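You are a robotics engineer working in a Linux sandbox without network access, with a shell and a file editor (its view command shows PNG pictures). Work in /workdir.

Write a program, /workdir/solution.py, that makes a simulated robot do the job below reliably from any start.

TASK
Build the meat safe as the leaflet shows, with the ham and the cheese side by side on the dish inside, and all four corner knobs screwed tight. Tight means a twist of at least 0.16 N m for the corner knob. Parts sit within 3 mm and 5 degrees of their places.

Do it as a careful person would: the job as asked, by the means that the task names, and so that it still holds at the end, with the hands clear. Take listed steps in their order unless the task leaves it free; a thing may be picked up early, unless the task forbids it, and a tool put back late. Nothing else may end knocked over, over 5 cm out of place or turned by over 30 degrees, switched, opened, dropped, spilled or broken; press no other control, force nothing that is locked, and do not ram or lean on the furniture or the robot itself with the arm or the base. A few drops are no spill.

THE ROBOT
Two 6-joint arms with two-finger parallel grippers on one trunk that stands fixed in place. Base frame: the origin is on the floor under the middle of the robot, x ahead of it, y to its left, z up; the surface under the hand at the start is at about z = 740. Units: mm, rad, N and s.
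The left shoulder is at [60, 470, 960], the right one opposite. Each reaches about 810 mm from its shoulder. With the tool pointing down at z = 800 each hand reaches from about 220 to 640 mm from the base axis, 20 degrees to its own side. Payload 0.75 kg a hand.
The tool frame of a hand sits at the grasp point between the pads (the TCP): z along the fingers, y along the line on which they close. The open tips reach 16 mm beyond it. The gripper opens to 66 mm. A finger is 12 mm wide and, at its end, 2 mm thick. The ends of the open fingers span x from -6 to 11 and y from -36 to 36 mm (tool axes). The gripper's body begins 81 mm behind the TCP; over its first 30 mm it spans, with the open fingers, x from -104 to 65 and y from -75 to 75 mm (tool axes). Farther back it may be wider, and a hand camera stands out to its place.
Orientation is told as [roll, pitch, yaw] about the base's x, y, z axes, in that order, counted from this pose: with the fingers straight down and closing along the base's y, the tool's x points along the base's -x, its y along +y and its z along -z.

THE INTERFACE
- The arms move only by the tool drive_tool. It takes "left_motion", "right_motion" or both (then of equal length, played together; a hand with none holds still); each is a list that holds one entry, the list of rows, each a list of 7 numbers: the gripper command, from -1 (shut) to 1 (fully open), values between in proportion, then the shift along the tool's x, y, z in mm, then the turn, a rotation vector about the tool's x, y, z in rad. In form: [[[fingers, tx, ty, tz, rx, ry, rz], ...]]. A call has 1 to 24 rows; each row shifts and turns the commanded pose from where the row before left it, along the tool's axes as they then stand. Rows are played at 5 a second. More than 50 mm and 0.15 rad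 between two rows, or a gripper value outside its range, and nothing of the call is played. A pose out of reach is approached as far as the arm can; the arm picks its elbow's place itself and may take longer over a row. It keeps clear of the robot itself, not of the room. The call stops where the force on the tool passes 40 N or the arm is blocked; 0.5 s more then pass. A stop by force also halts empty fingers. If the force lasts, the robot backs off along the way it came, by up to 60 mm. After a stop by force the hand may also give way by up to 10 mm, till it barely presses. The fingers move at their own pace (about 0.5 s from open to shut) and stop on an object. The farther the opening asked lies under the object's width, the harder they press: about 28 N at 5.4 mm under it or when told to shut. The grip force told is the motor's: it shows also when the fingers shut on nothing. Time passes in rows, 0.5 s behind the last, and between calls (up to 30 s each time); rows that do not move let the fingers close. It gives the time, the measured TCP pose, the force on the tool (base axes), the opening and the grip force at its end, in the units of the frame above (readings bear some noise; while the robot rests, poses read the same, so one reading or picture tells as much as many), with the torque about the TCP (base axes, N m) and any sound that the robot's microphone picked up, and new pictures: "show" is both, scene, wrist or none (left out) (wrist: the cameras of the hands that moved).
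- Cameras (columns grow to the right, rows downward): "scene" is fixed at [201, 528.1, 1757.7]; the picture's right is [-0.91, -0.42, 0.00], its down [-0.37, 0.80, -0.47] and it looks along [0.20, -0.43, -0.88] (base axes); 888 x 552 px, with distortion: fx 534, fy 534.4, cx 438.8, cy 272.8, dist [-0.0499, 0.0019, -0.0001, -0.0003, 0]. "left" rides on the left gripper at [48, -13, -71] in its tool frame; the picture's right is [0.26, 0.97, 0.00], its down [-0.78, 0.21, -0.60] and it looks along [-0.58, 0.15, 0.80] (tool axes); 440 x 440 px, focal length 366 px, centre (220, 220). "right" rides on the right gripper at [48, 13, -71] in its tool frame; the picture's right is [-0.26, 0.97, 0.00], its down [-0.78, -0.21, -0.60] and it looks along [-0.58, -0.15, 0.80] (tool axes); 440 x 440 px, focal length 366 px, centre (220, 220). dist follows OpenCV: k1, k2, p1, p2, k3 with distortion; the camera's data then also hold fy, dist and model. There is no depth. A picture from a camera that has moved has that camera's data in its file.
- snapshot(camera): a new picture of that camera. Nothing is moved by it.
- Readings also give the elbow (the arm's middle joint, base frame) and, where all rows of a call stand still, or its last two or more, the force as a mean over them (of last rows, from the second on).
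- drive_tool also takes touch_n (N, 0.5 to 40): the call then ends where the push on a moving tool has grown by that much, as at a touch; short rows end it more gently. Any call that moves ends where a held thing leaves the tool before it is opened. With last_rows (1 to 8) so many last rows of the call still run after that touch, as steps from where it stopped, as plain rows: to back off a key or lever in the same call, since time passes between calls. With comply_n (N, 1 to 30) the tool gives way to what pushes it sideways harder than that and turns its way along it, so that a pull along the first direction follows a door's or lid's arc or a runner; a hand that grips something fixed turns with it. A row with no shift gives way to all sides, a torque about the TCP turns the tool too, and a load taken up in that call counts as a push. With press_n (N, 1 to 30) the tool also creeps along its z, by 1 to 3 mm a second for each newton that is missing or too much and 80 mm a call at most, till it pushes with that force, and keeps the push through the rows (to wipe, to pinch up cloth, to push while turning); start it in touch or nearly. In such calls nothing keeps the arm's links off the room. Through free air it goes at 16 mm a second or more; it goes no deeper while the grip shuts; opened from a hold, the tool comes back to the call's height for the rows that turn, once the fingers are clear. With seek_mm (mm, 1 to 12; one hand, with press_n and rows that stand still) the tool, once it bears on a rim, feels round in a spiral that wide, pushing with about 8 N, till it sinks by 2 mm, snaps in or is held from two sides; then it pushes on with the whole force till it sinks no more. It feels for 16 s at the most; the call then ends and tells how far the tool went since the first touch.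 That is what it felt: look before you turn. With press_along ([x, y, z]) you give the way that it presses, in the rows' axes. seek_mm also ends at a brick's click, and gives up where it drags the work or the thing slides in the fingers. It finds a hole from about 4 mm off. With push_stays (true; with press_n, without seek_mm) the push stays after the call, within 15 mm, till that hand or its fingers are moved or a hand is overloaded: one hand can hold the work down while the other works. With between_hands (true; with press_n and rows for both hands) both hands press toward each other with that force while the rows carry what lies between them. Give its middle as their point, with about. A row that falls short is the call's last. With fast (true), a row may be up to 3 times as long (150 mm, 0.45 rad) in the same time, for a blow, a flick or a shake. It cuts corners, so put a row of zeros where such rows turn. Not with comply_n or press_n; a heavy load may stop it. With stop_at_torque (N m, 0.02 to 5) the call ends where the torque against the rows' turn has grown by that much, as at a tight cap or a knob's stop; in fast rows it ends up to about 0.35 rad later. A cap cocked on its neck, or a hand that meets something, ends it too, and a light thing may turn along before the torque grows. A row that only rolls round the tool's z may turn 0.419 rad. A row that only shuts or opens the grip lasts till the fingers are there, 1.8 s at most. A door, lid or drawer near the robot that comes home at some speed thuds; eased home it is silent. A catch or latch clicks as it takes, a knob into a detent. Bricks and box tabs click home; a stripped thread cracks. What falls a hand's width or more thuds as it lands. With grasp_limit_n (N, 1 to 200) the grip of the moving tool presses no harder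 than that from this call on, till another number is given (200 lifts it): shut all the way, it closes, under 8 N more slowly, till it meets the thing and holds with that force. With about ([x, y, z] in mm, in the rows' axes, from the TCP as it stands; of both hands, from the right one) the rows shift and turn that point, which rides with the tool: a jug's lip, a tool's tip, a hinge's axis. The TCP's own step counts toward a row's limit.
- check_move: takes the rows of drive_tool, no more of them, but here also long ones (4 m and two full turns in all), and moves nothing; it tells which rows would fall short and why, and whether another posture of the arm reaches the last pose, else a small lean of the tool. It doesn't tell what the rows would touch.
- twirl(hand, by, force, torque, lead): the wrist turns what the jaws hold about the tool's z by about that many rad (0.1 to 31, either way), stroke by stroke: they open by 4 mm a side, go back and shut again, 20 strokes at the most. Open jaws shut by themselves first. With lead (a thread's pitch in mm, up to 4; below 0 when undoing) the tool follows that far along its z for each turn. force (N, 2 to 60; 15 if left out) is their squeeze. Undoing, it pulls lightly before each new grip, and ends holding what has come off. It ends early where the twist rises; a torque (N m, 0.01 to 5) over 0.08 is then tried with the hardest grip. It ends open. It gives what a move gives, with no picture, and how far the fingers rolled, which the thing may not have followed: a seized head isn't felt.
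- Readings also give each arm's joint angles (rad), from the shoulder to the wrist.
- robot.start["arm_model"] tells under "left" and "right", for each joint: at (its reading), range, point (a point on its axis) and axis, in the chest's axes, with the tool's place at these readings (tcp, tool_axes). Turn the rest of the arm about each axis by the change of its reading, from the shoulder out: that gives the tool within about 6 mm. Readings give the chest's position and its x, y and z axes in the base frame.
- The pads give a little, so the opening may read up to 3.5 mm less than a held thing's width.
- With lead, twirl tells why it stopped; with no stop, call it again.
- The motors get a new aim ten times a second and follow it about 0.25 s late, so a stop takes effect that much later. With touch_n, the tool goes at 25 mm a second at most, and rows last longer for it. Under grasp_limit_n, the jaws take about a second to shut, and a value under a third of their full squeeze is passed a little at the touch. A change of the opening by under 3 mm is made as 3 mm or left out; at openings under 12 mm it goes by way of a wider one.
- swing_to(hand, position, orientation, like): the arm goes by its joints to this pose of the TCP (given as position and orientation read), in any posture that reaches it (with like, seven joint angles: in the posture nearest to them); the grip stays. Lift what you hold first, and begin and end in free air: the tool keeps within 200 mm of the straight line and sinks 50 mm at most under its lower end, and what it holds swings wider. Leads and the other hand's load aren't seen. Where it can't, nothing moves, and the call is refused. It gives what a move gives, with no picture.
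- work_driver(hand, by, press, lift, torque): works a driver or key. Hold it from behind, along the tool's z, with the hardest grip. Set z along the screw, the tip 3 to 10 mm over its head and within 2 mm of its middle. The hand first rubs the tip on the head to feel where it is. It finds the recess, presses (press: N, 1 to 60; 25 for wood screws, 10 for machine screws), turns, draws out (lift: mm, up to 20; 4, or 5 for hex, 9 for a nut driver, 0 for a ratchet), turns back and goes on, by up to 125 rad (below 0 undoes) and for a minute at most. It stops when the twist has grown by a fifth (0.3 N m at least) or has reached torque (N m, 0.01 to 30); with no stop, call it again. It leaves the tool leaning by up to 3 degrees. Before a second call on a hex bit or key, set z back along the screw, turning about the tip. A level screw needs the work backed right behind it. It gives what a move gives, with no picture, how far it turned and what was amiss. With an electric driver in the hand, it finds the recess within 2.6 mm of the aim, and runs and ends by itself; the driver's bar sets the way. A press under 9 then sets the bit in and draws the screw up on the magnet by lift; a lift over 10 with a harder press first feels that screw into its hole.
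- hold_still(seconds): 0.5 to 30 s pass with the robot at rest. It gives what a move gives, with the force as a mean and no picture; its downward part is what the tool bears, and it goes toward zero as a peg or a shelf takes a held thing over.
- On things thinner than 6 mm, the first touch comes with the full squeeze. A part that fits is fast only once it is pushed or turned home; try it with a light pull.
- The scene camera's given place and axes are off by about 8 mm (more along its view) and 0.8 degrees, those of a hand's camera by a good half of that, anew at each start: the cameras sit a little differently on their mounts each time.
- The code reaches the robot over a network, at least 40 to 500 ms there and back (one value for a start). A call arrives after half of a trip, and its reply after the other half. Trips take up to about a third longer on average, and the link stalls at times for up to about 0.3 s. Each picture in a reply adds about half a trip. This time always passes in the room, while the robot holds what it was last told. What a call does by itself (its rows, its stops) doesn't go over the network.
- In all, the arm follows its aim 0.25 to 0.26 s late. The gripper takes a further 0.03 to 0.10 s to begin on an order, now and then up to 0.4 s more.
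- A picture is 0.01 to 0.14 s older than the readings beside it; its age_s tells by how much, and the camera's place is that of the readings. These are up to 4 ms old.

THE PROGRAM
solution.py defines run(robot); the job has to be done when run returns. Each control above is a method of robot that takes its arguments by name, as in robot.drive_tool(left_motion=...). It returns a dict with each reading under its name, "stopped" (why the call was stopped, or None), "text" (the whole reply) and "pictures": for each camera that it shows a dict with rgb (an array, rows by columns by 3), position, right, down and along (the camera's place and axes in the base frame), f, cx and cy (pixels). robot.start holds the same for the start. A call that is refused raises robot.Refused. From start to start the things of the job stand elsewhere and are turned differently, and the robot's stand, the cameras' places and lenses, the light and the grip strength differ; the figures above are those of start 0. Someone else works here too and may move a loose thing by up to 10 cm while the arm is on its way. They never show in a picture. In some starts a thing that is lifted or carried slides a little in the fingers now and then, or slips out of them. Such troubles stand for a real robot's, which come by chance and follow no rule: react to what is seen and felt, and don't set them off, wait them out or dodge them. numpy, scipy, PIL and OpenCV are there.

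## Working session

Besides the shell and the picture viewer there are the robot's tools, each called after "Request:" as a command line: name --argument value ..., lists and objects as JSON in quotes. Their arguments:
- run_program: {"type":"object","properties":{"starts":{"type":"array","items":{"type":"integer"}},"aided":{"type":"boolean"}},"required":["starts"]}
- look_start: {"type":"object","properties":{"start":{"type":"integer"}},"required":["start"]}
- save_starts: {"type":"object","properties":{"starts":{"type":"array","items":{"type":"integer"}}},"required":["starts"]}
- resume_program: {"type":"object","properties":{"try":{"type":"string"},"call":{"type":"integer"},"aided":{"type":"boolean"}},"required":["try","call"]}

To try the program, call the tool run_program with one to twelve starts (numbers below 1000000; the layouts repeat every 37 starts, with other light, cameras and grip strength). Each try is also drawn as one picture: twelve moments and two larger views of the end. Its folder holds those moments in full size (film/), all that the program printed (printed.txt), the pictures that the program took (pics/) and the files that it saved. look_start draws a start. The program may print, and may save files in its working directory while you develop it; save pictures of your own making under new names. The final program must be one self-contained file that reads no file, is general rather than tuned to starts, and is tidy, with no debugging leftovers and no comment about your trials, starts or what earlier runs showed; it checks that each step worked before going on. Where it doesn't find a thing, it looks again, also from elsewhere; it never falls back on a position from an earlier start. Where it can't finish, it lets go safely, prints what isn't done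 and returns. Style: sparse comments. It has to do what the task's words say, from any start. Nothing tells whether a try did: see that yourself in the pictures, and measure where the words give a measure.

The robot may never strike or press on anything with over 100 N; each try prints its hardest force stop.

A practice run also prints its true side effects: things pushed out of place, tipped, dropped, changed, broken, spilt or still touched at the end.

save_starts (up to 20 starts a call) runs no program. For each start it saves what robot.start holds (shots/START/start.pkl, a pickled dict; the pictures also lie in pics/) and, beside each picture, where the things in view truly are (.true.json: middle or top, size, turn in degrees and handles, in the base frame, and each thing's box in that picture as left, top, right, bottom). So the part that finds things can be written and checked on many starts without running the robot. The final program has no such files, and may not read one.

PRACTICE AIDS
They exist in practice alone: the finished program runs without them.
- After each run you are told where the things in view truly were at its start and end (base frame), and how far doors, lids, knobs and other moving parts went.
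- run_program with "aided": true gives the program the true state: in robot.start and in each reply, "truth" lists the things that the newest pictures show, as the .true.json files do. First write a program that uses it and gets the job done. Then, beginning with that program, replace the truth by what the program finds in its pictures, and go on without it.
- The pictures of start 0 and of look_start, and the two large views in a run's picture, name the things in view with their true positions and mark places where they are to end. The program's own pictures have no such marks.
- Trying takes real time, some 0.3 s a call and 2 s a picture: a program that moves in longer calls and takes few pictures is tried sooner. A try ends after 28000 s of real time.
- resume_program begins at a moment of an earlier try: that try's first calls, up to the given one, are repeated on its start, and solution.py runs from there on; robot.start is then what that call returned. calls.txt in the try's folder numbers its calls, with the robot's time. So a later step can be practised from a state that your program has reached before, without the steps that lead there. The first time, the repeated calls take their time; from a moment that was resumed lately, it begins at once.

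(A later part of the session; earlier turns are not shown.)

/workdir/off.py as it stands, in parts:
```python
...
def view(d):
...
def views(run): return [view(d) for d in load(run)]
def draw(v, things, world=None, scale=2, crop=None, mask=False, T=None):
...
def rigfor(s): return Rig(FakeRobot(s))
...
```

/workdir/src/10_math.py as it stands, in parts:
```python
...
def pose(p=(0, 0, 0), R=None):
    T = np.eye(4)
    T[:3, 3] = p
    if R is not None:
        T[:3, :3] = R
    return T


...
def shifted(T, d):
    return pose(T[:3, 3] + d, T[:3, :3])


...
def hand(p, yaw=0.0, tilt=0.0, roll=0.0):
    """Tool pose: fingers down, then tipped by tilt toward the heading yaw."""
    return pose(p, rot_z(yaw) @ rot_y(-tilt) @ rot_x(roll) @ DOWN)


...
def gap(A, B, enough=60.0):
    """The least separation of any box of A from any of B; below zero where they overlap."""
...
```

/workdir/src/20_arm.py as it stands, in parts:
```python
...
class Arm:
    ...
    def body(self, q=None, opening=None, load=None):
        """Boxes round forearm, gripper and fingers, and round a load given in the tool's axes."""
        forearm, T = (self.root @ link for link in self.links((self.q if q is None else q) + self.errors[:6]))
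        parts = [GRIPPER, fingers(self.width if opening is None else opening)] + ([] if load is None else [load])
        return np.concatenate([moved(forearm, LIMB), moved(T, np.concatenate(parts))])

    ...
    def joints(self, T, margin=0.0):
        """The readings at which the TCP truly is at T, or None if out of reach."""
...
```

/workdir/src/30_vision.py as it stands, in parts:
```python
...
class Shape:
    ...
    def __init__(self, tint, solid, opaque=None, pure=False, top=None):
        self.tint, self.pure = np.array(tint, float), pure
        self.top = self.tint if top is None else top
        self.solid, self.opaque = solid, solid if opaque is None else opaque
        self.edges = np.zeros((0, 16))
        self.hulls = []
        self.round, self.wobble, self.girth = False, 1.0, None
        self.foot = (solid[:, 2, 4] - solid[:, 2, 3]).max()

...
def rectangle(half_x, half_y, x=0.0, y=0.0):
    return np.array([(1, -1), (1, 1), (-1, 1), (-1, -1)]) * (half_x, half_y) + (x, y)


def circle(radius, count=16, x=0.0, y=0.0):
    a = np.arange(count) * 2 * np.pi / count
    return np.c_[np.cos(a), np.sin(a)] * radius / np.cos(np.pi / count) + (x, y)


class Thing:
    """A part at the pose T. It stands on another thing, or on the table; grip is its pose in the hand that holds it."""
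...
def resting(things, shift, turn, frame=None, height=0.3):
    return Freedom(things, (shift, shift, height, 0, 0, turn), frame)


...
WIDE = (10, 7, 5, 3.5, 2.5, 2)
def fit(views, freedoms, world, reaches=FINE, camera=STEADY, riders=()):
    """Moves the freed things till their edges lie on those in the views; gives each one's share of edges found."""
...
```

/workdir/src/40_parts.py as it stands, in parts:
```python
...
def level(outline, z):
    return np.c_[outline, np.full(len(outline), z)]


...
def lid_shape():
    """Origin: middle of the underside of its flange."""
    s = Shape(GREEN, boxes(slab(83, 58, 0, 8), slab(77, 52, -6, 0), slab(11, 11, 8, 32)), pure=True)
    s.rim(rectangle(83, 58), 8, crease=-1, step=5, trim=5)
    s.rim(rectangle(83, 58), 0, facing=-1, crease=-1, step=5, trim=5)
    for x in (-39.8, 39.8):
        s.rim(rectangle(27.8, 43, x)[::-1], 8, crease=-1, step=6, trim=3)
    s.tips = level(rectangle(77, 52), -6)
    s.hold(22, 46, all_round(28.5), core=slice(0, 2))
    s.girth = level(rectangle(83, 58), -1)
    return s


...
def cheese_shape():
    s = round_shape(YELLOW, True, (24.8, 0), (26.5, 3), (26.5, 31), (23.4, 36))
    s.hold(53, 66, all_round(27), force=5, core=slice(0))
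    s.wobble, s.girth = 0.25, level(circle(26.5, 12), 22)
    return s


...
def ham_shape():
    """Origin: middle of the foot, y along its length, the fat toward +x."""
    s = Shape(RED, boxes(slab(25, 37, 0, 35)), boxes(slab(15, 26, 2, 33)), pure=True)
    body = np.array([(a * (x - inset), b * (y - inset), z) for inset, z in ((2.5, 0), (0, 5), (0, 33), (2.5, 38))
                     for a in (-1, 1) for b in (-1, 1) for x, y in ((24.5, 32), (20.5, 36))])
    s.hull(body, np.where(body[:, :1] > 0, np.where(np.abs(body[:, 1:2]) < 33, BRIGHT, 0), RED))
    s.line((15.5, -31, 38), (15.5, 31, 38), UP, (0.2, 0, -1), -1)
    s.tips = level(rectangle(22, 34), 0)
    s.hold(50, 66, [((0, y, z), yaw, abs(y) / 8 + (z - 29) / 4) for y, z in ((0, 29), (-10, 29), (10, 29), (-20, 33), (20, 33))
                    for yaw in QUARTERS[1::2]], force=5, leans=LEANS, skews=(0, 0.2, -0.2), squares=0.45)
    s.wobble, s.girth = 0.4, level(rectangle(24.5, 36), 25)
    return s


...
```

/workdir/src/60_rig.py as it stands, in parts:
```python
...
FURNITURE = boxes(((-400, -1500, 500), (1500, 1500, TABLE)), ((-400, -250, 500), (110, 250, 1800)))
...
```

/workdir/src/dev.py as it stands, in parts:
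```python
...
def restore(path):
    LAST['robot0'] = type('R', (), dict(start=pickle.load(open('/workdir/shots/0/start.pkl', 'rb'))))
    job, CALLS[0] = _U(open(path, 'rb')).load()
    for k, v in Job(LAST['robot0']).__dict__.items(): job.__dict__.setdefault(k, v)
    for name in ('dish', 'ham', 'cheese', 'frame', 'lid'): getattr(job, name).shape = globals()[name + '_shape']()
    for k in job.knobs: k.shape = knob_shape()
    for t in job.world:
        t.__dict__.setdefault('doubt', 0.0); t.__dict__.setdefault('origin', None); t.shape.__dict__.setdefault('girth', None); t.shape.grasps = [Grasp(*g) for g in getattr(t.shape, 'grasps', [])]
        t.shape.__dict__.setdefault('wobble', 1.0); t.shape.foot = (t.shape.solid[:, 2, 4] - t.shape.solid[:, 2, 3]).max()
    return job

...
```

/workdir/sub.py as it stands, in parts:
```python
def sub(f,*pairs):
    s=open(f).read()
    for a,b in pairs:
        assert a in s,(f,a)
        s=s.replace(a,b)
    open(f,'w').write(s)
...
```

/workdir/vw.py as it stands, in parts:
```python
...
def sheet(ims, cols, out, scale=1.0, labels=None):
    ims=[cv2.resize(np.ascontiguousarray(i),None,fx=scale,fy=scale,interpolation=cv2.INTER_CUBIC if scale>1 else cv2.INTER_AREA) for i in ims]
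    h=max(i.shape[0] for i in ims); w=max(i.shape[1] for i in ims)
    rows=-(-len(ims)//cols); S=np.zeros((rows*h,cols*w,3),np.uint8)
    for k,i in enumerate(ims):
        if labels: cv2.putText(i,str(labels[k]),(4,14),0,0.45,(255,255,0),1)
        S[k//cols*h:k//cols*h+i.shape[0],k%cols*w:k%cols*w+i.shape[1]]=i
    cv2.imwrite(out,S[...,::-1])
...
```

```bash
cd /workdir && cut -c1-260 runs/039_start100/log.txt; tail -5 runs/038_start111/log.txt | cut -c1-200
```

```text
PLAN ham right 6.3 tilt 22 [ 1.82 -0.   29.88] lean  to [-15.   0.   0.] call 134
   refind ham [0] share 0.60 of 53 moved [-0.29 -1.12 -0.17  0.   -0.   -0.15]
   refind ham [0, 1] share 0.57 of 53 moved [-0.03  0.   -0.37  0.   -0.    0.18]
   refind ham [0, 1, 2] share 0.56 of 54 moved [-0.12 -0.03 -0.57  0.   -0.    0.29]
   shut 53.6 miss [-0.52 -0.73 -0.15 -0.2  -0.1   0.07]
   study ham [3] share 0.56 of 45 moved [ 2.38  1.27  4.76 -0.19 -0.96 -4.12]
PLAN ham right 3.8 tilt 21 [ 1.27 -1.03 35.6 ]   to [-15.   0.   0.] call 149
   study ham [4, 5, 6] share 0.60 of 138 moved [ 0.66 -0.23 -1.09  0.68 -1.16  0.29] base 193/229 [-0.31 -0.54 -0.01]
   study ham [4, 5, 6] share 0.60 of 137 moved [ 0.02 -0.01 -0.11 -0.55 -0.08  0.05] base 193/229 [-0.03 -0.    0.  ]
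   try 0 9:-1.6(0.4) 6:-2.6(2.2) 5:+1.2(0.7) 0:+1.3(0.6) -2:+1.7(1.5) [-0.7 -1.4 -0.2]
   study ham [7, 8] share 0.63 of 63 moved [-0.15 -0.86 -0.33 -0.06  0.03  0.11] base 110/114 [-0.16 -0.05 -0.01]
   sits? across 2.2 up -0.4 turn 0.3
   study ham [9, 10] share 0.68 of 77 moved [ 0.63  0.78  0.12 -0.03 -0.4   0.19] base 173/173 [ 0.07  0.06 -0.04]
   sits? across 1.1 up -0.3 turn 0.3
PLAN ham left 0.7 tilt 0 [ 0.  0. 29.]   to [35.  0.  0.] call 171
   refind ham [11] share 0.53 of 51 moved [ 0.5   0.03  0.43 -0.    0.   -0.66]
   refind ham [11, 12] share 0.43 of 53 moved [-0.31  0.46  0.52 -0.    0.   -0.47]
   refind ham [11, 12, 13] share 0.47 of 51 moved [-0.06 -0.01  0.07 -0.    0.   -0.04]
   shut 48.5 miss [-1.16  1.97 -0.52 -0.32 -0.27 -0.32]
   study ham [14] share 0.50 of 51 moved [ 0.03  0.37  1.1   0.29 -0.15  0.01]
   study ham [15, 16, 17] share 0.47 of 137 moved [ 0.6  -1.11 -0.41 -0.34 -0.62  0.54] base 146/179 [-0.11  0.65  0.19]
   study ham [15, 16, 17] share 0.46 of 123 moved [ 0.04 -0.5  -0.11 -0.72 -0.04  0.12] base 145/168 [ 0.01 -0.06 -0.02]
   try 0 9:-0.3(1.6) 6:+0.2(0.2) 5:+1.2(2.1) 4:-0.5(1.3) 4:-1.0(1.1) 4:-1.2(0.9) 0:+1.8(2.1) -2:+2.0(0.9) [-2.8  4.3  3.8]
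   study ham [18, 19] share 0.62 of 66 moved [-0.72  0.34 -0.43 -0.06 -0.3   0.38] base 69/74 [-0.94 -0.15  0.24]
   sits? across 0.3 up -0.3 turn 0.5
   study ham [20, 21] share 0.69 of 90 moved [-0.36  0.04  0.13 -0.38  0.05  0.39] base 84/100 [ 0.77 -0.36 -0.01]
   sits? across 1.4 up 0.0 turn 0.9
CHECKPOINT set_ham call 210 cpu 23
PLAN cheese right 3.1 tilt 46 [ 0.  0. 27.]   to [-35.5   0.    0. ] call 210
   refind cheese [22] share 0.77 of 30 moved [-0.64  1.65  1.02  0.   -0.   -0.14]
   refind cheese [22, 23] share 0.84 of 37 moved [ 0.03 -0.04 -0.14  0.   -0.    0.05]
   refind cheese [22, 23, 24] share 0.53 of 40 moved [-0.08 -0.05 -0.36  0.   -0.   -0.37]
   shut 53.6 miss [-0.54  0.57  1.21  0.11  0.27 -0.11]
   study cheese [25] share 0.65 of 33 moved [-1.86 -0.65  3.77 -0.04  1.51  0.04]
   study cheese [26, 27, 28] share 0.50 of 110 moved [ 0.25  0.24 -2.51  0.14 -0.6  -0.14] base 108/124 [-0.5   0.34 -0.27]
   study cheese [26, 27, 28] share 0.53 of 104 moved [-0.05  0.13 -0.19  0.09 -1.1  -0.05] base 107/124 [ 0.02  0.01 -0.01]
   try 0 9:-1.1(0.9) 6:-0.6(1.3) 5:+0.1(1.3) 4:-0.3(1.5) 4:-1.0(1.6) 4:+0.4(1.7) 4:-0.6(0.9) 0:+1.0(0.3) -2:+2.9(0.9) [-0.2 -2.2  4.4]
   study cheese [29, 30] share 0.90 of 41 moved [-0.52 -0.17 -0.02 -0.17 -0.16  0.02] base 48/53 [-0.01 -0.54 -0.11]
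   sits? across 0.3 up 1.1 turn 0.5
   study cheese [31, 32] share 0.79 of 56 moved [-0.17 -0.16 -0.16  0.01 -0.09  0.01] base 135/150 [0.41 0.81 0.08]
   sits? across 0.9 up 1.0 turn 0.6
CHECKPOINT set_cheese call 253 cpu 27
24 52.9 ([633.0, -79.0, 767.0], -3.0, 5) 4.1
40 52.9 ([634.0, -80.0, 784.0], -3.0, 5) 3.9
40 52.9 ([637.0, -77.0, 790.0], -3.0, 6) 3.8
40 52.9 ([635.0, -78.0, 789.0], -3.0, 5) 4.0
52.9 ([635.0, -79.0, 791.0], -3.0, 5)
```

```bash
cd /workdir && sed -n 140,330p src/30_vision.py; cat off.py vw.py
```

```text
    def on_plane(self, uv, z):
        rays = np.c_[(np.atleast_2d(uv) - self.centre) / self.f, np.ones(len(np.atleast_2d(uv)))] @ self.T[:3, :3].T
        return self.T[:3, 3] + rays * (z - self.T[2, 3]) / np.minimum(rays[:, 2:], -1e-3)


def opaque(things):
    return np.concatenate([boxes()] + [moved(t.T, t.shape.opaque) for t in things])


def solid(things):
    return np.concatenate([boxes()] + [moved(t.T, t.shape.solid) for t in things])


def outline(view, thing, T, camera, cover):
    """The edge points of thing at T that face the camera: places on it, pixels, normals and expected colour steps."""
    eye = apply(inv(T), camera[:3, 3])
    E = thing.shape.seen_from(eye)
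    sight = eye - E[:, :3]
    sight /= norm(sight, axis=1)[:, None]
    a, b = (sight * E[:, 6:9]).sum(1), (sight * E[:, 9:12]).sum(1)
    crease = (a > 0) & (b > 0)
    keep = (np.maximum(a, b) > 0.04) & ~(crease & (E[:, 12] < 0))
    keep[keep] = ~hidden(apply(T, E[keep, :3]), camera[:3, 3], cover)
    E, a, crease = E[keep], a[keep], crease[keep]
    uv = view.project(apply(T, E[:, :3]), camera)[0]
    along = view.project(apply(T, E[:, :3] + 0.1 * E[:, 3:6]), camera)[0] - uv
    normal = along[:, ::-1] * (1, -1) / (norm(along, axis=1)[:, None] + 1e-12)
    face, edge = np.where(a[:, None] > 0, E[:, 6:9], E[:, 9:12]), np.where(a[:, None] > 0, E[:, 9:12], E[:, 6:9])
    into = (edge * face).sum(1)[:, None] * face - edge
    inward = view.project(apply(T, E[:, :3] + 0.1 * into), camera)[0] - uv
    normal *= np.where((inward * normal).sum(1) < 0, -1, 1)[:, None]
    want = np.where(crease[:, None], E[:, 12:13] * BRIGHT, np.where(a[:, None] > 0, E[:, 13:], thing.shape.tint))
    return E[:, :3], uv, normal, want


def find_edges(view, uv, normal, want, pure, reach):
    """Looks along each normal for the likeliest edge; gives its offset in pixels and its contrast."""
    t = np.arange(-reach - 1.5, reach + 1.6, 0.5)
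    profile = 0
    for k in (-1.2, 0, 1.2):
        grid = ((uv + k * normal[:, ::-1] * (1, -1))[:, None] + t[:, None] * normal[:, None]).astype(np.float32)
        profile = profile + cv2.remap(view.image, grid, None, cv2.INTER_LINEAR, borderMode=cv2.BORDER_REPLICATE) / 3
    step = profile[:, 4:] - profile[:, :-4]
    level = (profile[:, 4:] + profile[:, :-4]) / 2 + 20
    t = t[2:-2]
    agree = (step / level * want[:, None]).sum(2)
    size = norm(step, axis=2)
    contrast = size / level.mean(2) / 1.73
    if pure:
        size = contrast = np.where(want.min(1, keepdims=True) < -1, agree, contrast)
    peak = np.zeros(size.shape, bool)
    peak[:, 1:-1] = (size[:, 1:-1] >= size[:, :-2]) & (size[:, 1:-1] > size[:, 2:])
    contrast = np.clip(contrast, 0, 0.3) * peak * np.where(agree < -0.01, 0.15, 1)
    j = np.clip((contrast * np.exp(-(t / reach) ** 2)).argmax(1), 1, len(t) - 2)
    i = np.arange(len(uv))
    a, b, c = size[i, j - 1], size[i, j], size[i, j + 1]
    return t[j] + 0.5 * np.clip(0.5 * (a - c) / np.minimum(a - 2 * b + c, -1e-9), -1, 1), contrast[i, j]


class Freedom:
    """Lets things move together: sigma is how far, along and about the axes of frame."""

    def __init__(self, things, sigma, frame=None):
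        self.things = list(things)
        self.frame = (self.things[0].T if frame is None else frame).copy()
        self.sigma = np.maximum(np.array(sigma, float), [1e-3] * 3 + [1e-6] * 3)
        self.x = np.zeros(6)
        self.spread = self.sigma

    def motion(self):
        return self.frame @ twist(self.x) @ inv(self.frame)


def resting(things, shift, turn, frame=None, height=0.3):
    return Freedom(things, (shift, shift, height, 0, 0, turn), frame)


STEADY = (0.3, 0.3, 0.3, 1e-3, 1e-3, 1e-3)
FAIR = (0.5, 0.5, 0.5, 2e-3, 2e-3, 2e-3)
LOOSE = (1.0, 1.0, 1.0, 4e-3, 4e-3, 4e-3)
FINE = (4, 3, 2.5, 2)
WIDE = (10, 7, 5, 3.5, 2.5, 2)


def fit(views, freedoms, world, reaches=FINE, camera=STEADY, riders=()):
    """Moves the freed things till their edges lie on those in the views; gives each one's share of edges found."""
    things = list(dict.fromkeys(t for f in freedoms for t in f.things))
    world = list(dict.fromkeys(list(world) + things))
    first = {t: t.T.copy() for t in things}
    eyes = [Freedom([], camera, v.T) for v in views]
    blocks = list(freedoms) + eyes
    prior = np.concatenate([b.sigma for b in blocks]) ** -2

    def place():
        for t in things:
            t.T = first[t]
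            for f in reversed(freedoms):
                if t in f.things:
                    t.T = f.motion() @ t.T

    for reach in reaches:
        matches, shown = [], dict.fromkeys(things, 0)
        for view, eye in zip(views, eyes):
            cover = np.concatenate([view.blockers] + [moved(view.undo(t) @ t.T, t.shape.opaque) for t in world])
            for t in (t for t in things if t not in riders):
                points, uv, normal, want = outline(view, t, view.undo(t) @ t.T, eye.frame @ twist(eye.x), cover)
                ok = view.shows(uv + reach * normal) & view.shows(uv - reach * normal)
                if not ok.any():
                    continue
                points, uv, normal = points[ok], uv[ok], normal[ok]
                offset, contrast = find_edges(view, uv, normal, want[ok], t.shape.pure, reach)
                shown[t] += len(points)
                ok = contrast > 0.035
                matches.append((view, eye, inv(view.undo(t)) @ eye.frame, t, points[ok], normal[ok], (uv + offset[:, None] * normal)[ok],
                                np.minimum(contrast[ok] / 0.15, 1)))
        for _ in range(4):
            x = np.concatenate([b.x for b in blocks])
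            H, g, found = np.diag(prior), prior * x, dict.fromkeys(things, 0)
            for view, eye, lens, t, points, normal, target, trust in matches:
                C = lens @ twist(eye.x)
                X = apply(t.T, points)
                uv, local = view.project(X, C)
                r = ((uv - target) * normal).sum(1)
                slope = np.c_[normal, -(normal * local[:, :2]).sum(1) / local[:, 2]] * view.f / local[:, 2:] @ C[:3, :3].T
                J = np.zeros((len(r), len(x)))
                for k, b in enumerate(blocks):
                    if b is eye or t in b.things:
                        F = lens if b is eye else b.frame
                        part = np.c_[slope @ F[:3, :3], np.cross(X - apply(F, b.x[:3]), slope) @ F[:3, :3]]
                        J[:, 6 * k:6 * k + 6] = -part if b is eye else part
                w = trust / (1 + (r / (0.25 * reach)) ** 2) / (0.35 * reach) ** 2
                H += J.T @ (J * w[:, None])
                g += J.T @ (w * r)
                found[t] += (np.abs(r) < 1.1).sum()
            x = x - np.linalg.solve(H, g)
            for k, b in enumerate(blocks):
                b.x = x[6 * k:6 * k + 6]
            place()
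    covariance = inv(H)
    for k, b in enumerate(blocks):
        b.covariance = covariance[6 * k:6 * k + 6, 6 * k:6 * k + 6]
        b.spread = np.sqrt(np.diag(b.covariance))
    for t in things:
        t.found, t.shown = found[t], shown[t]
    return [found[t] / max(shown[t], 12) for t in things]


def scan(views, things, frame, half, yaws, step, keep=3):
    """Tries the things, as one body, on a grid in frame's x-y plane; gives the motions that suit the views best."""
    xs, ys = (np.arange(-int(h / step), int(h / step) + 1) * step for h in np.broadcast_to(half, 2))
    grid = np.array([(x, y, 0) for x in xs for y in ys], float) @ frame[:3, :3].T
    scores = np.zeros((len(yaws), len(grid)))
    turns = [frame @ pose(R=rot_z(a)) @ inv(frame) for a in yaws]
    for view in views:
        blur = np.clip(0.55 * step * view.f / norm(frame[:3, 3] - view.T[:3, 3]), 1.0, 7.0)
        soft = cv2.GaussianBlur(np.log(view.image + 20), (0, 0), blur) * blur * 2.5 / 8
        slopes = np.stack([cv2.Sobel(soft, -1, 1, 0), cv2.Sobel(soft, -1, 0, 1)], 2).reshape(*soft.shape[:2], 6)
        usable = cv2.erode(view.free, np.ones((3, 3)), iterations=int(blur), borderValue=0)
        slopes *= usable[..., None]
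        shifts = (grid @ view.T[:3, :3]).astype(np.float32)
        for thing, (k, turn) in itertools.product(things, enumerate(turns)):
            T = turn @ thing.T
            points, _, normal, want = outline(view, thing, T, view.T, moved(turn, opaque(things)))
            pick = np.nonzero(want.any(1))[0]
            pick = pick[::max(1, len(pick) * len(things) // 110)]
            if not len(pick):
                continue
            local = view.project(apply(T, points[pick]))[1].astype(np.float32)[None] + shifts[:, None]
            uv = local[..., :2] / np.maximum(local[..., 2:], 1) * np.float32(view.f) + view.centre.astype(np.float32)
            weights = (normal[pick, :, None] * want[pick, None, :]).reshape(-1, 6).astype(np.float32)
            value = 0
            for channels in (slice(0, 3), slice(3, 6)):
                seen = cv2.remap(np.ascontiguousarray(slopes[..., channels]), uv, None, cv2.INTER_LINEAR)
                value = value + np.einsum("gpc,pc->gp", seen, weights[:, channels])
            scores[k] += np.clip(value / 0.3, -0.7, 1).sum(1)
    best = []
    for _ in range(keep):
        k, j = np.unravel_index(scores.argmax(), scores.shape)
        best.append(pose(grid[j]) @ turns[k])
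        near = np.abs(np.arange(len(yaws)) - k) <= 2
        scores[np.ix_(near, norm(grid - grid[j], axis=1) < 3.1 * step)] = -np.inf
    return best
# offline helpers: loads src and wraps saved views
import glob, pickle, sys, numpy as np, cv2
from vw import sheet, load
for f in sorted(glob.glob('src/[1-8]*.py')): exec(compile(open(f).read(), f, 'exec'))
np.set_printoptions(suppress=True, precision=2, linewidth=170)
def view(d):
    v = View.__new__(View)
    v.rgb, v.q, v.T, v.d = d['rgb'], d['q'], d['T'].copy(), d
    v.f, v.centre, v.size = 365.5, np.array([219.5, 219.5]), np.array([440, 440])
    v.image = cv2.GaussianBlur(v.rgb.astype(np.float32), (0, 0), 0.7)
    v.blockers = d.get('blockers', boxes()); v.carried = {}
    T, w = d['hands'][0 if d['side'] == 'left' else 1]
    v.free = np.ones(v.rgb.shape[:2], np.uint8)
    for side in (-1, 1):
        cv2.fillConvexPoly(v.free, cv2.convexHull(v.project(apply(T, (FINGER_OUTLINE + (0, w / 2, 0)) * (1, side, 1)))[0].astype(np.int32)), 0)
    return v
def views(run): return [view(d) for d in load(run)]
def draw(v, things, world=None, scale=2, crop=None, mask=False, T=None):
    im = cv2.resize(v.rgb, None, fx=scale, fy=scale, interpolation=cv2.INTER_CUBIC)
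    if mask:
        for c in cv2.findContours(cv2.resize(1 - v.free, None, fx=scale, fy=scale), cv2.RETR_LIST, cv2.CHAIN_APPROX_SIMPLE)[0]: cv2.polylines(im, [c], True, (255, 0, 255), 1)
    for t in things:
        if t.T is None: continue
        p, uv, n, w = outline(v, t, t.T, v.T if T is None else T, np.concatenate([opaque(things if world is None else world), v.blockers]))
        for u, ok in zip(uv, v.shows(uv)):
            if ok: cv2.circle(im, tuple(np.round(((u + 0.5) * scale - 0.5) * 16).astype(int)), 14, (0, 255, 255), -1, cv2.LINE_AA, 4)
    if crop is not None:
        x, y, w, h = crop; im = im[int(y * scale):int((y + h) * scale), int(x * scale):int((x + w) * scale)]
    return np.ascontiguousarray(im)
def around(v, p, half):
    u = v.project(np.array(p, float))[0]
    x, y = np.clip(u - half, 0, 440 - 2 * half).astype(int)
    return (x, y, 2 * half, 2 * half)
def show(T): return f"{T[:3,3].round(1)} yaw {np.degrees(yaw_of(T)):.1f} lean {np.degrees(lean_of(T)):.1f}"
def tri(obs):
    A = np.zeros((3, 3)); b = np.zeros(3)
    for v, uv in obs:
        d = v.T[:3, :3] @ np.r_[(np.array(uv) - v.centre) / v.f, 1]; d /= norm(d)
        P = np.eye(3) - np.outer(d, d); A += P; b += P @ v.T[:3, 3]
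    return np.linalg.solve(A, b)
def tr(v, name): return [t for t in v.d['truth'] if name in t['name']]
class FakeRobot:
    def __init__(self, s): self.start = pickle.load(open(f'shots/{s}/start.pkl', 'rb'))
def rigfor(s): return Rig(FakeRobot(s))
def attach(rig, V):
    for v in V:
        v.arm = rig.left if v.d['side'] == 'left' else rig.right
        v.T = v.arm.tool(v.q) @ v.arm.mount
exec(open('src/dev.py').read().split('class _P')[1].join(['class _P','']).split('def save')[0])
LAST={}; CALLS=[0]
def restore(path):
    return _U(open(path,'rb')).load()[0]
note=print
def deg(T): return untwist(T) * (1, 1, 1, 57.3, 57.3, 57.3)
import pickle, sys, numpy as np, cv2
def load(run): return pickle.load(open(f'runs/{run}/views.pkl','rb'))
def sheet(ims, cols, out, scale=1.0, labels=None):
    ims=[cv2.resize(np.ascontiguousarray(i),None,fx=scale,fy=scale,interpolation=cv2.INTER_CUBIC if scale>1 else cv2.INTER_AREA) for i in ims]
    h=max(i.shape[0] for i in ims); w=max(i.shape[1] for i in ims)
    rows=-(-len(ims)//cols); S=np.zeros((rows*h,cols*w,3),np.uint8)
    for k,i in enumerate(ims):
        if labels: cv2.putText(i,str(labels[k]),(4,14),0,0.45,(255,255,0),1)
        S[k//cols*h:k//cols*h+i.shape[0],k%cols*w:k%cols*w+i.shape[1]]=i
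    cv2.imwrite(out,S[...,::-1])
if __name__=='__main__':
    V=load(sys.argv[1])
    if len(sys.argv)==2:
        print([(k,v['tag'],v['side'][0]) for k,v in enumerate(V)])
    else:
        idx=eval(sys.argv[2]); idx=list(idx)
        sheet([V[k]['rgb'] for k in idx],int(sys.argv[3]),'v/s.png',float(sys.argv[4]) if len(sys.argv)>4 else 1,[f"{k} {V[k]['tag']}" for k in idx])
```

```bash
cd /workdir && python3 vw.py 039_start100 "[0,2,11,12,13,15,16,17]" 4 1
```

```text
(no output)
```

View /workdir/v/s.png

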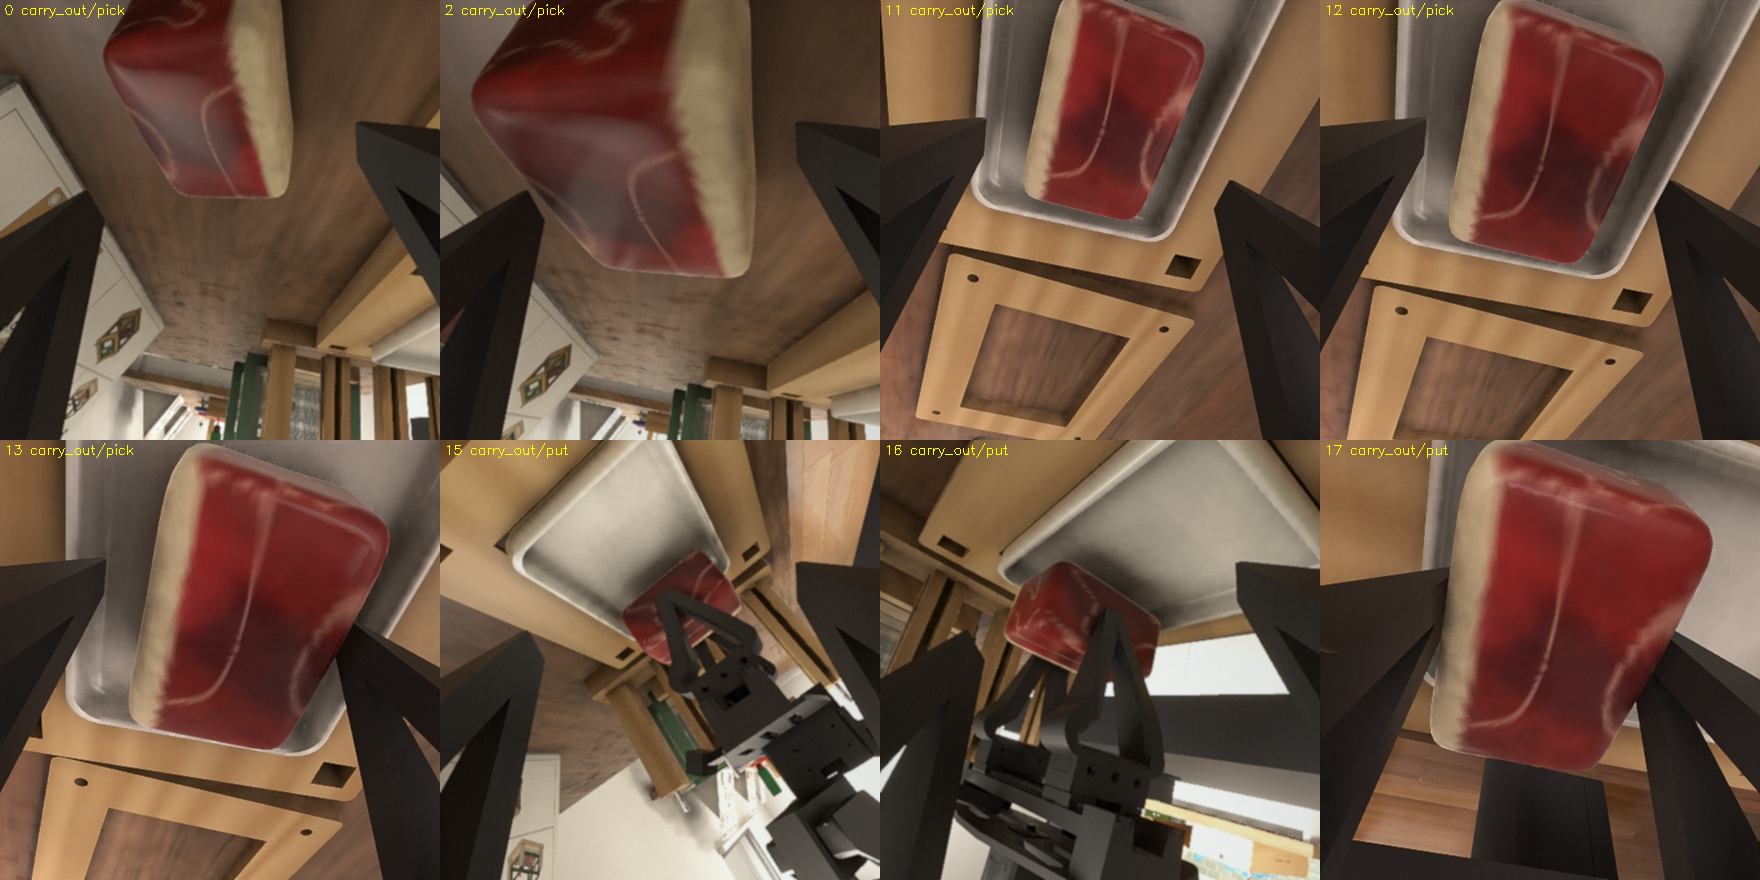

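```bash
cd /workdir && cat sub.py && python3 - <<'E'
from sub import *
sub('src/30_vision.py', ("found[t] += (np.abs(r) < 1.1).sum()", "found[t] += (np.abs(r) < np.maximum(1.1, t.shape.rough * view.f / local[:, 2])).sum()"),
 ("self.round, self.wobble, self.girth = False, 1.0, None", "self.round, self.wobble, self.rough, self.girth = False, 1.0, 0.0, None"))
sub('src/40_parts.py', ("s.wobble, s.girth = 0.25, level(circle(26.5, 12), 22)", "s.wobble, s.rough, s.girth = 0.25, 0.5, level(circle(26.5, 12), 22)"),
 ("s.wobble, s.girth = 0.4, level(rectangle(24.5, 36), 25)", "s.wobble, s.rough, s.girth = 0.4, 0.6, level(rectangle(24.5, 36), 25)"))
sub('src/dev.py', ("t.shape.__dict__.setdefault('girth', None);", "t.shape.__dict__.setdefault('girth', None); t.shape.__dict__.setdefault('rough', 0.0);"))
E
cat > e9.py <<'E'
from off import *
V = views('039_start100')
for name, mk, idx in (('ham', ham_shape, (0, 1, 2, 11, 12, 13)), ('cheese', cheese_shape, (22, 23, 24))):
  for k in idx:
    v = V[k]; T = [t[2] for t in V[k + 1].d['things'] if t[0] == name][0] if k not in (2, 13, 24) else [t[2] for t in v.d['things'] if t[0] == name][0]
    out = []
    for rough in (0, 0.6):
        sh = mk(); sh.rough = rough
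        for d in ((0, 0), (15, 0), (0, 20), (-25, 25), (60, 0)):
            t = Thing(name, sh, shifted(T, (*d, 0)))
            out.append(fit([v], [resting([t], 3, 0.04, height=0.7)], [t], WIDE)[0])
    print(name, k, np.round(out, 2))
sh = ham_shape()
ims = []
for k in (0, 2, 11, 13):
    v = V[k]; t = Thing('ham', sh, [t[2] for t in v.d['things'] if t[0] == 'ham'][0]); fit([v], [resting([t], 3, 0.04, height=0.7)], [t], WIDE); ims.append(draw(v, [t]))
sheet(ims, 2, 'v/s.png')
E
python3 e9.py
```

```text
def sub(f,*pairs):
    s=open(f).read()
    for a,b in pairs:
        assert a in s,(f,a)
        s=s.replace(a,b)
    open(f,'w').write(s)
def between(f,a,b,new):
    s=open(f).read(); i=s.index(a); j=s.index(b,i) if b else len(s)
    open(f,'w').write(s[:i]+new+s[j:])
ham 0 [0.6  0.13 0.21 0.02 0.03 0.66 0.15 0.21 0.02 0.03]
ham 1 [0.6  0.09 0.06 0.   0.03 0.68 0.13 0.1  0.   0.03]
ham 2 [0.56 0.14 0.12 0.05 0.   0.63 0.19 0.18 0.05 0.  ]
ham 11 [0.45 0.27 0.43 0.12 0.24 0.72 0.27 0.57 0.12 0.24]
ham 12 [0.49 0.2  0.36 0.1  0.3  0.72 0.28 0.55 0.13 0.33]
ham 13 [0.41 0.26 0.3  0.14 0.23 0.54 0.35 0.53 0.17 0.23]
cheese 22 [0.8  0.14 0.06 0.   0.02 0.97 0.17 0.06 0.   0.02]
cheese 23 [0.84 0.16 0.03 0.1  0.04 0.92 0.23 0.03 0.1  0.06]
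cheese 24 [0.52 0.17 0.06 0.16 0.05 0.72 0.26 0.14 0.21 0.05]
```

View /workdir/v/s.png

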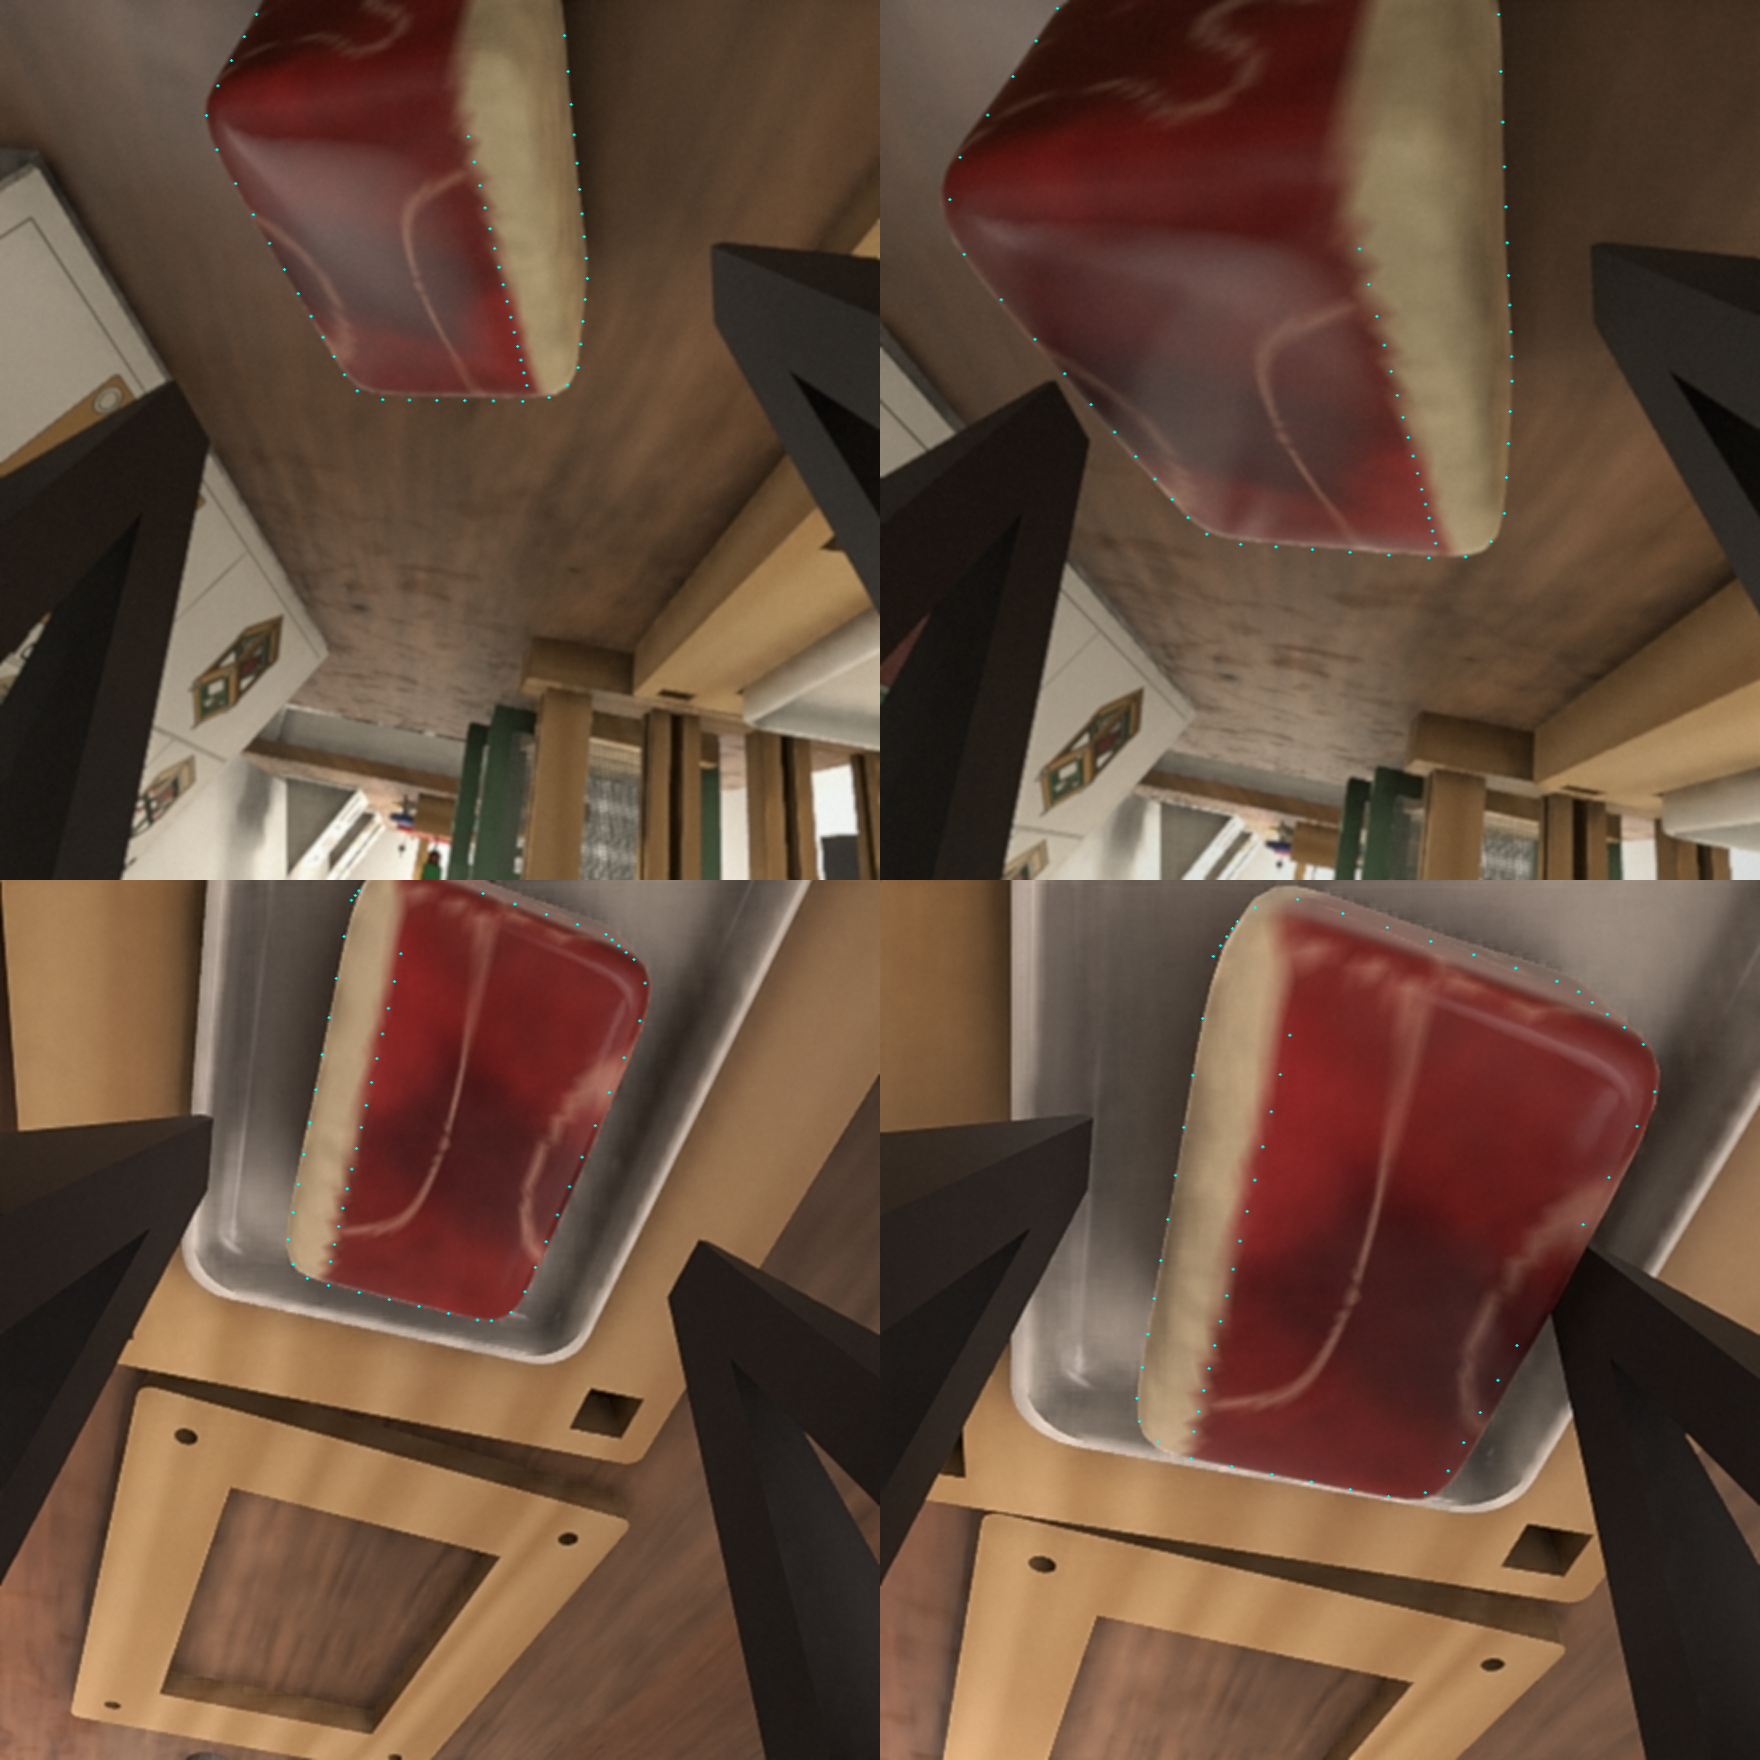

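```bash
cd /workdir && python3 - <<'E'
from sub import *
sub('src/40_parts.py', ("UP, (0.2, 0, -1), -1)", "UP, (0.2, 0, -1), -1, step=8)"), ("s.girth = level(rectangle(83, 58), -1)", "s.girth = level(rectangle(83, 58), 4)"))
E
cat > e10.py <<'E'
from off import *
r = rigfor(0); a = r.right
for z in (748, 750, 755, 762, 765, 770, 775):
  for aside in (0, 0.2, 0.4):
    best = (0, 0)
    for tilt in np.arange(0.3, 1.3, 0.02):
        for d in range(790, 680, -1):
            T = hand(np.r_[a.shoulder[:2] + (d, 0), z], aside, tilt) @ pose((0, 0, -16))
            q = a.joints(T, 0.05)
            if q is not None:
                if gap(a.body(q, 0), FURNITURE, 5) > 2: best = max(best, (d, round(tilt, 2)))
                break
    print(z, aside, best, end=' | ')
  print()
E
python3 e10.py
```

```text
748 0 (731, np.float64(0.78)) | 748 0.2 (727, np.float64(0.78)) | 748 0.4 (716, np.float64(0.78)) | 
750 0 (738, np.float64(0.86)) | 750 0.2 (738, np.float64(0.94)) | 750 0.4 (725, np.float64(0.94)) | 
755 0 (742, np.float64(0.88)) | 755 0.2 (740, np.float64(0.94)) | 755 0.4 (728, np.float64(0.98)) | 
762 0 (745, np.float64(0.88)) | 762 0.2 (744, np.float64(0.96)) | 762 0.4 (732, np.float64(1.06)) | 
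765 0 (747, np.float64(0.9)) | 765 0.2 (747, np.float64(0.98)) | 765 0.4 (733, np.float64(1.08)) | 
770 0 (749, np.float64(0.9)) | 770 0.2 (749, np.float64(0.98)) | 770 0.4 (736, np.float64(1.08)) | 
775 0 (752, np.float64(0.92)) | 775 0.2 (752, np.float64(1.0)) | 775 0.4 (738, np.float64(1.12)) | 
```

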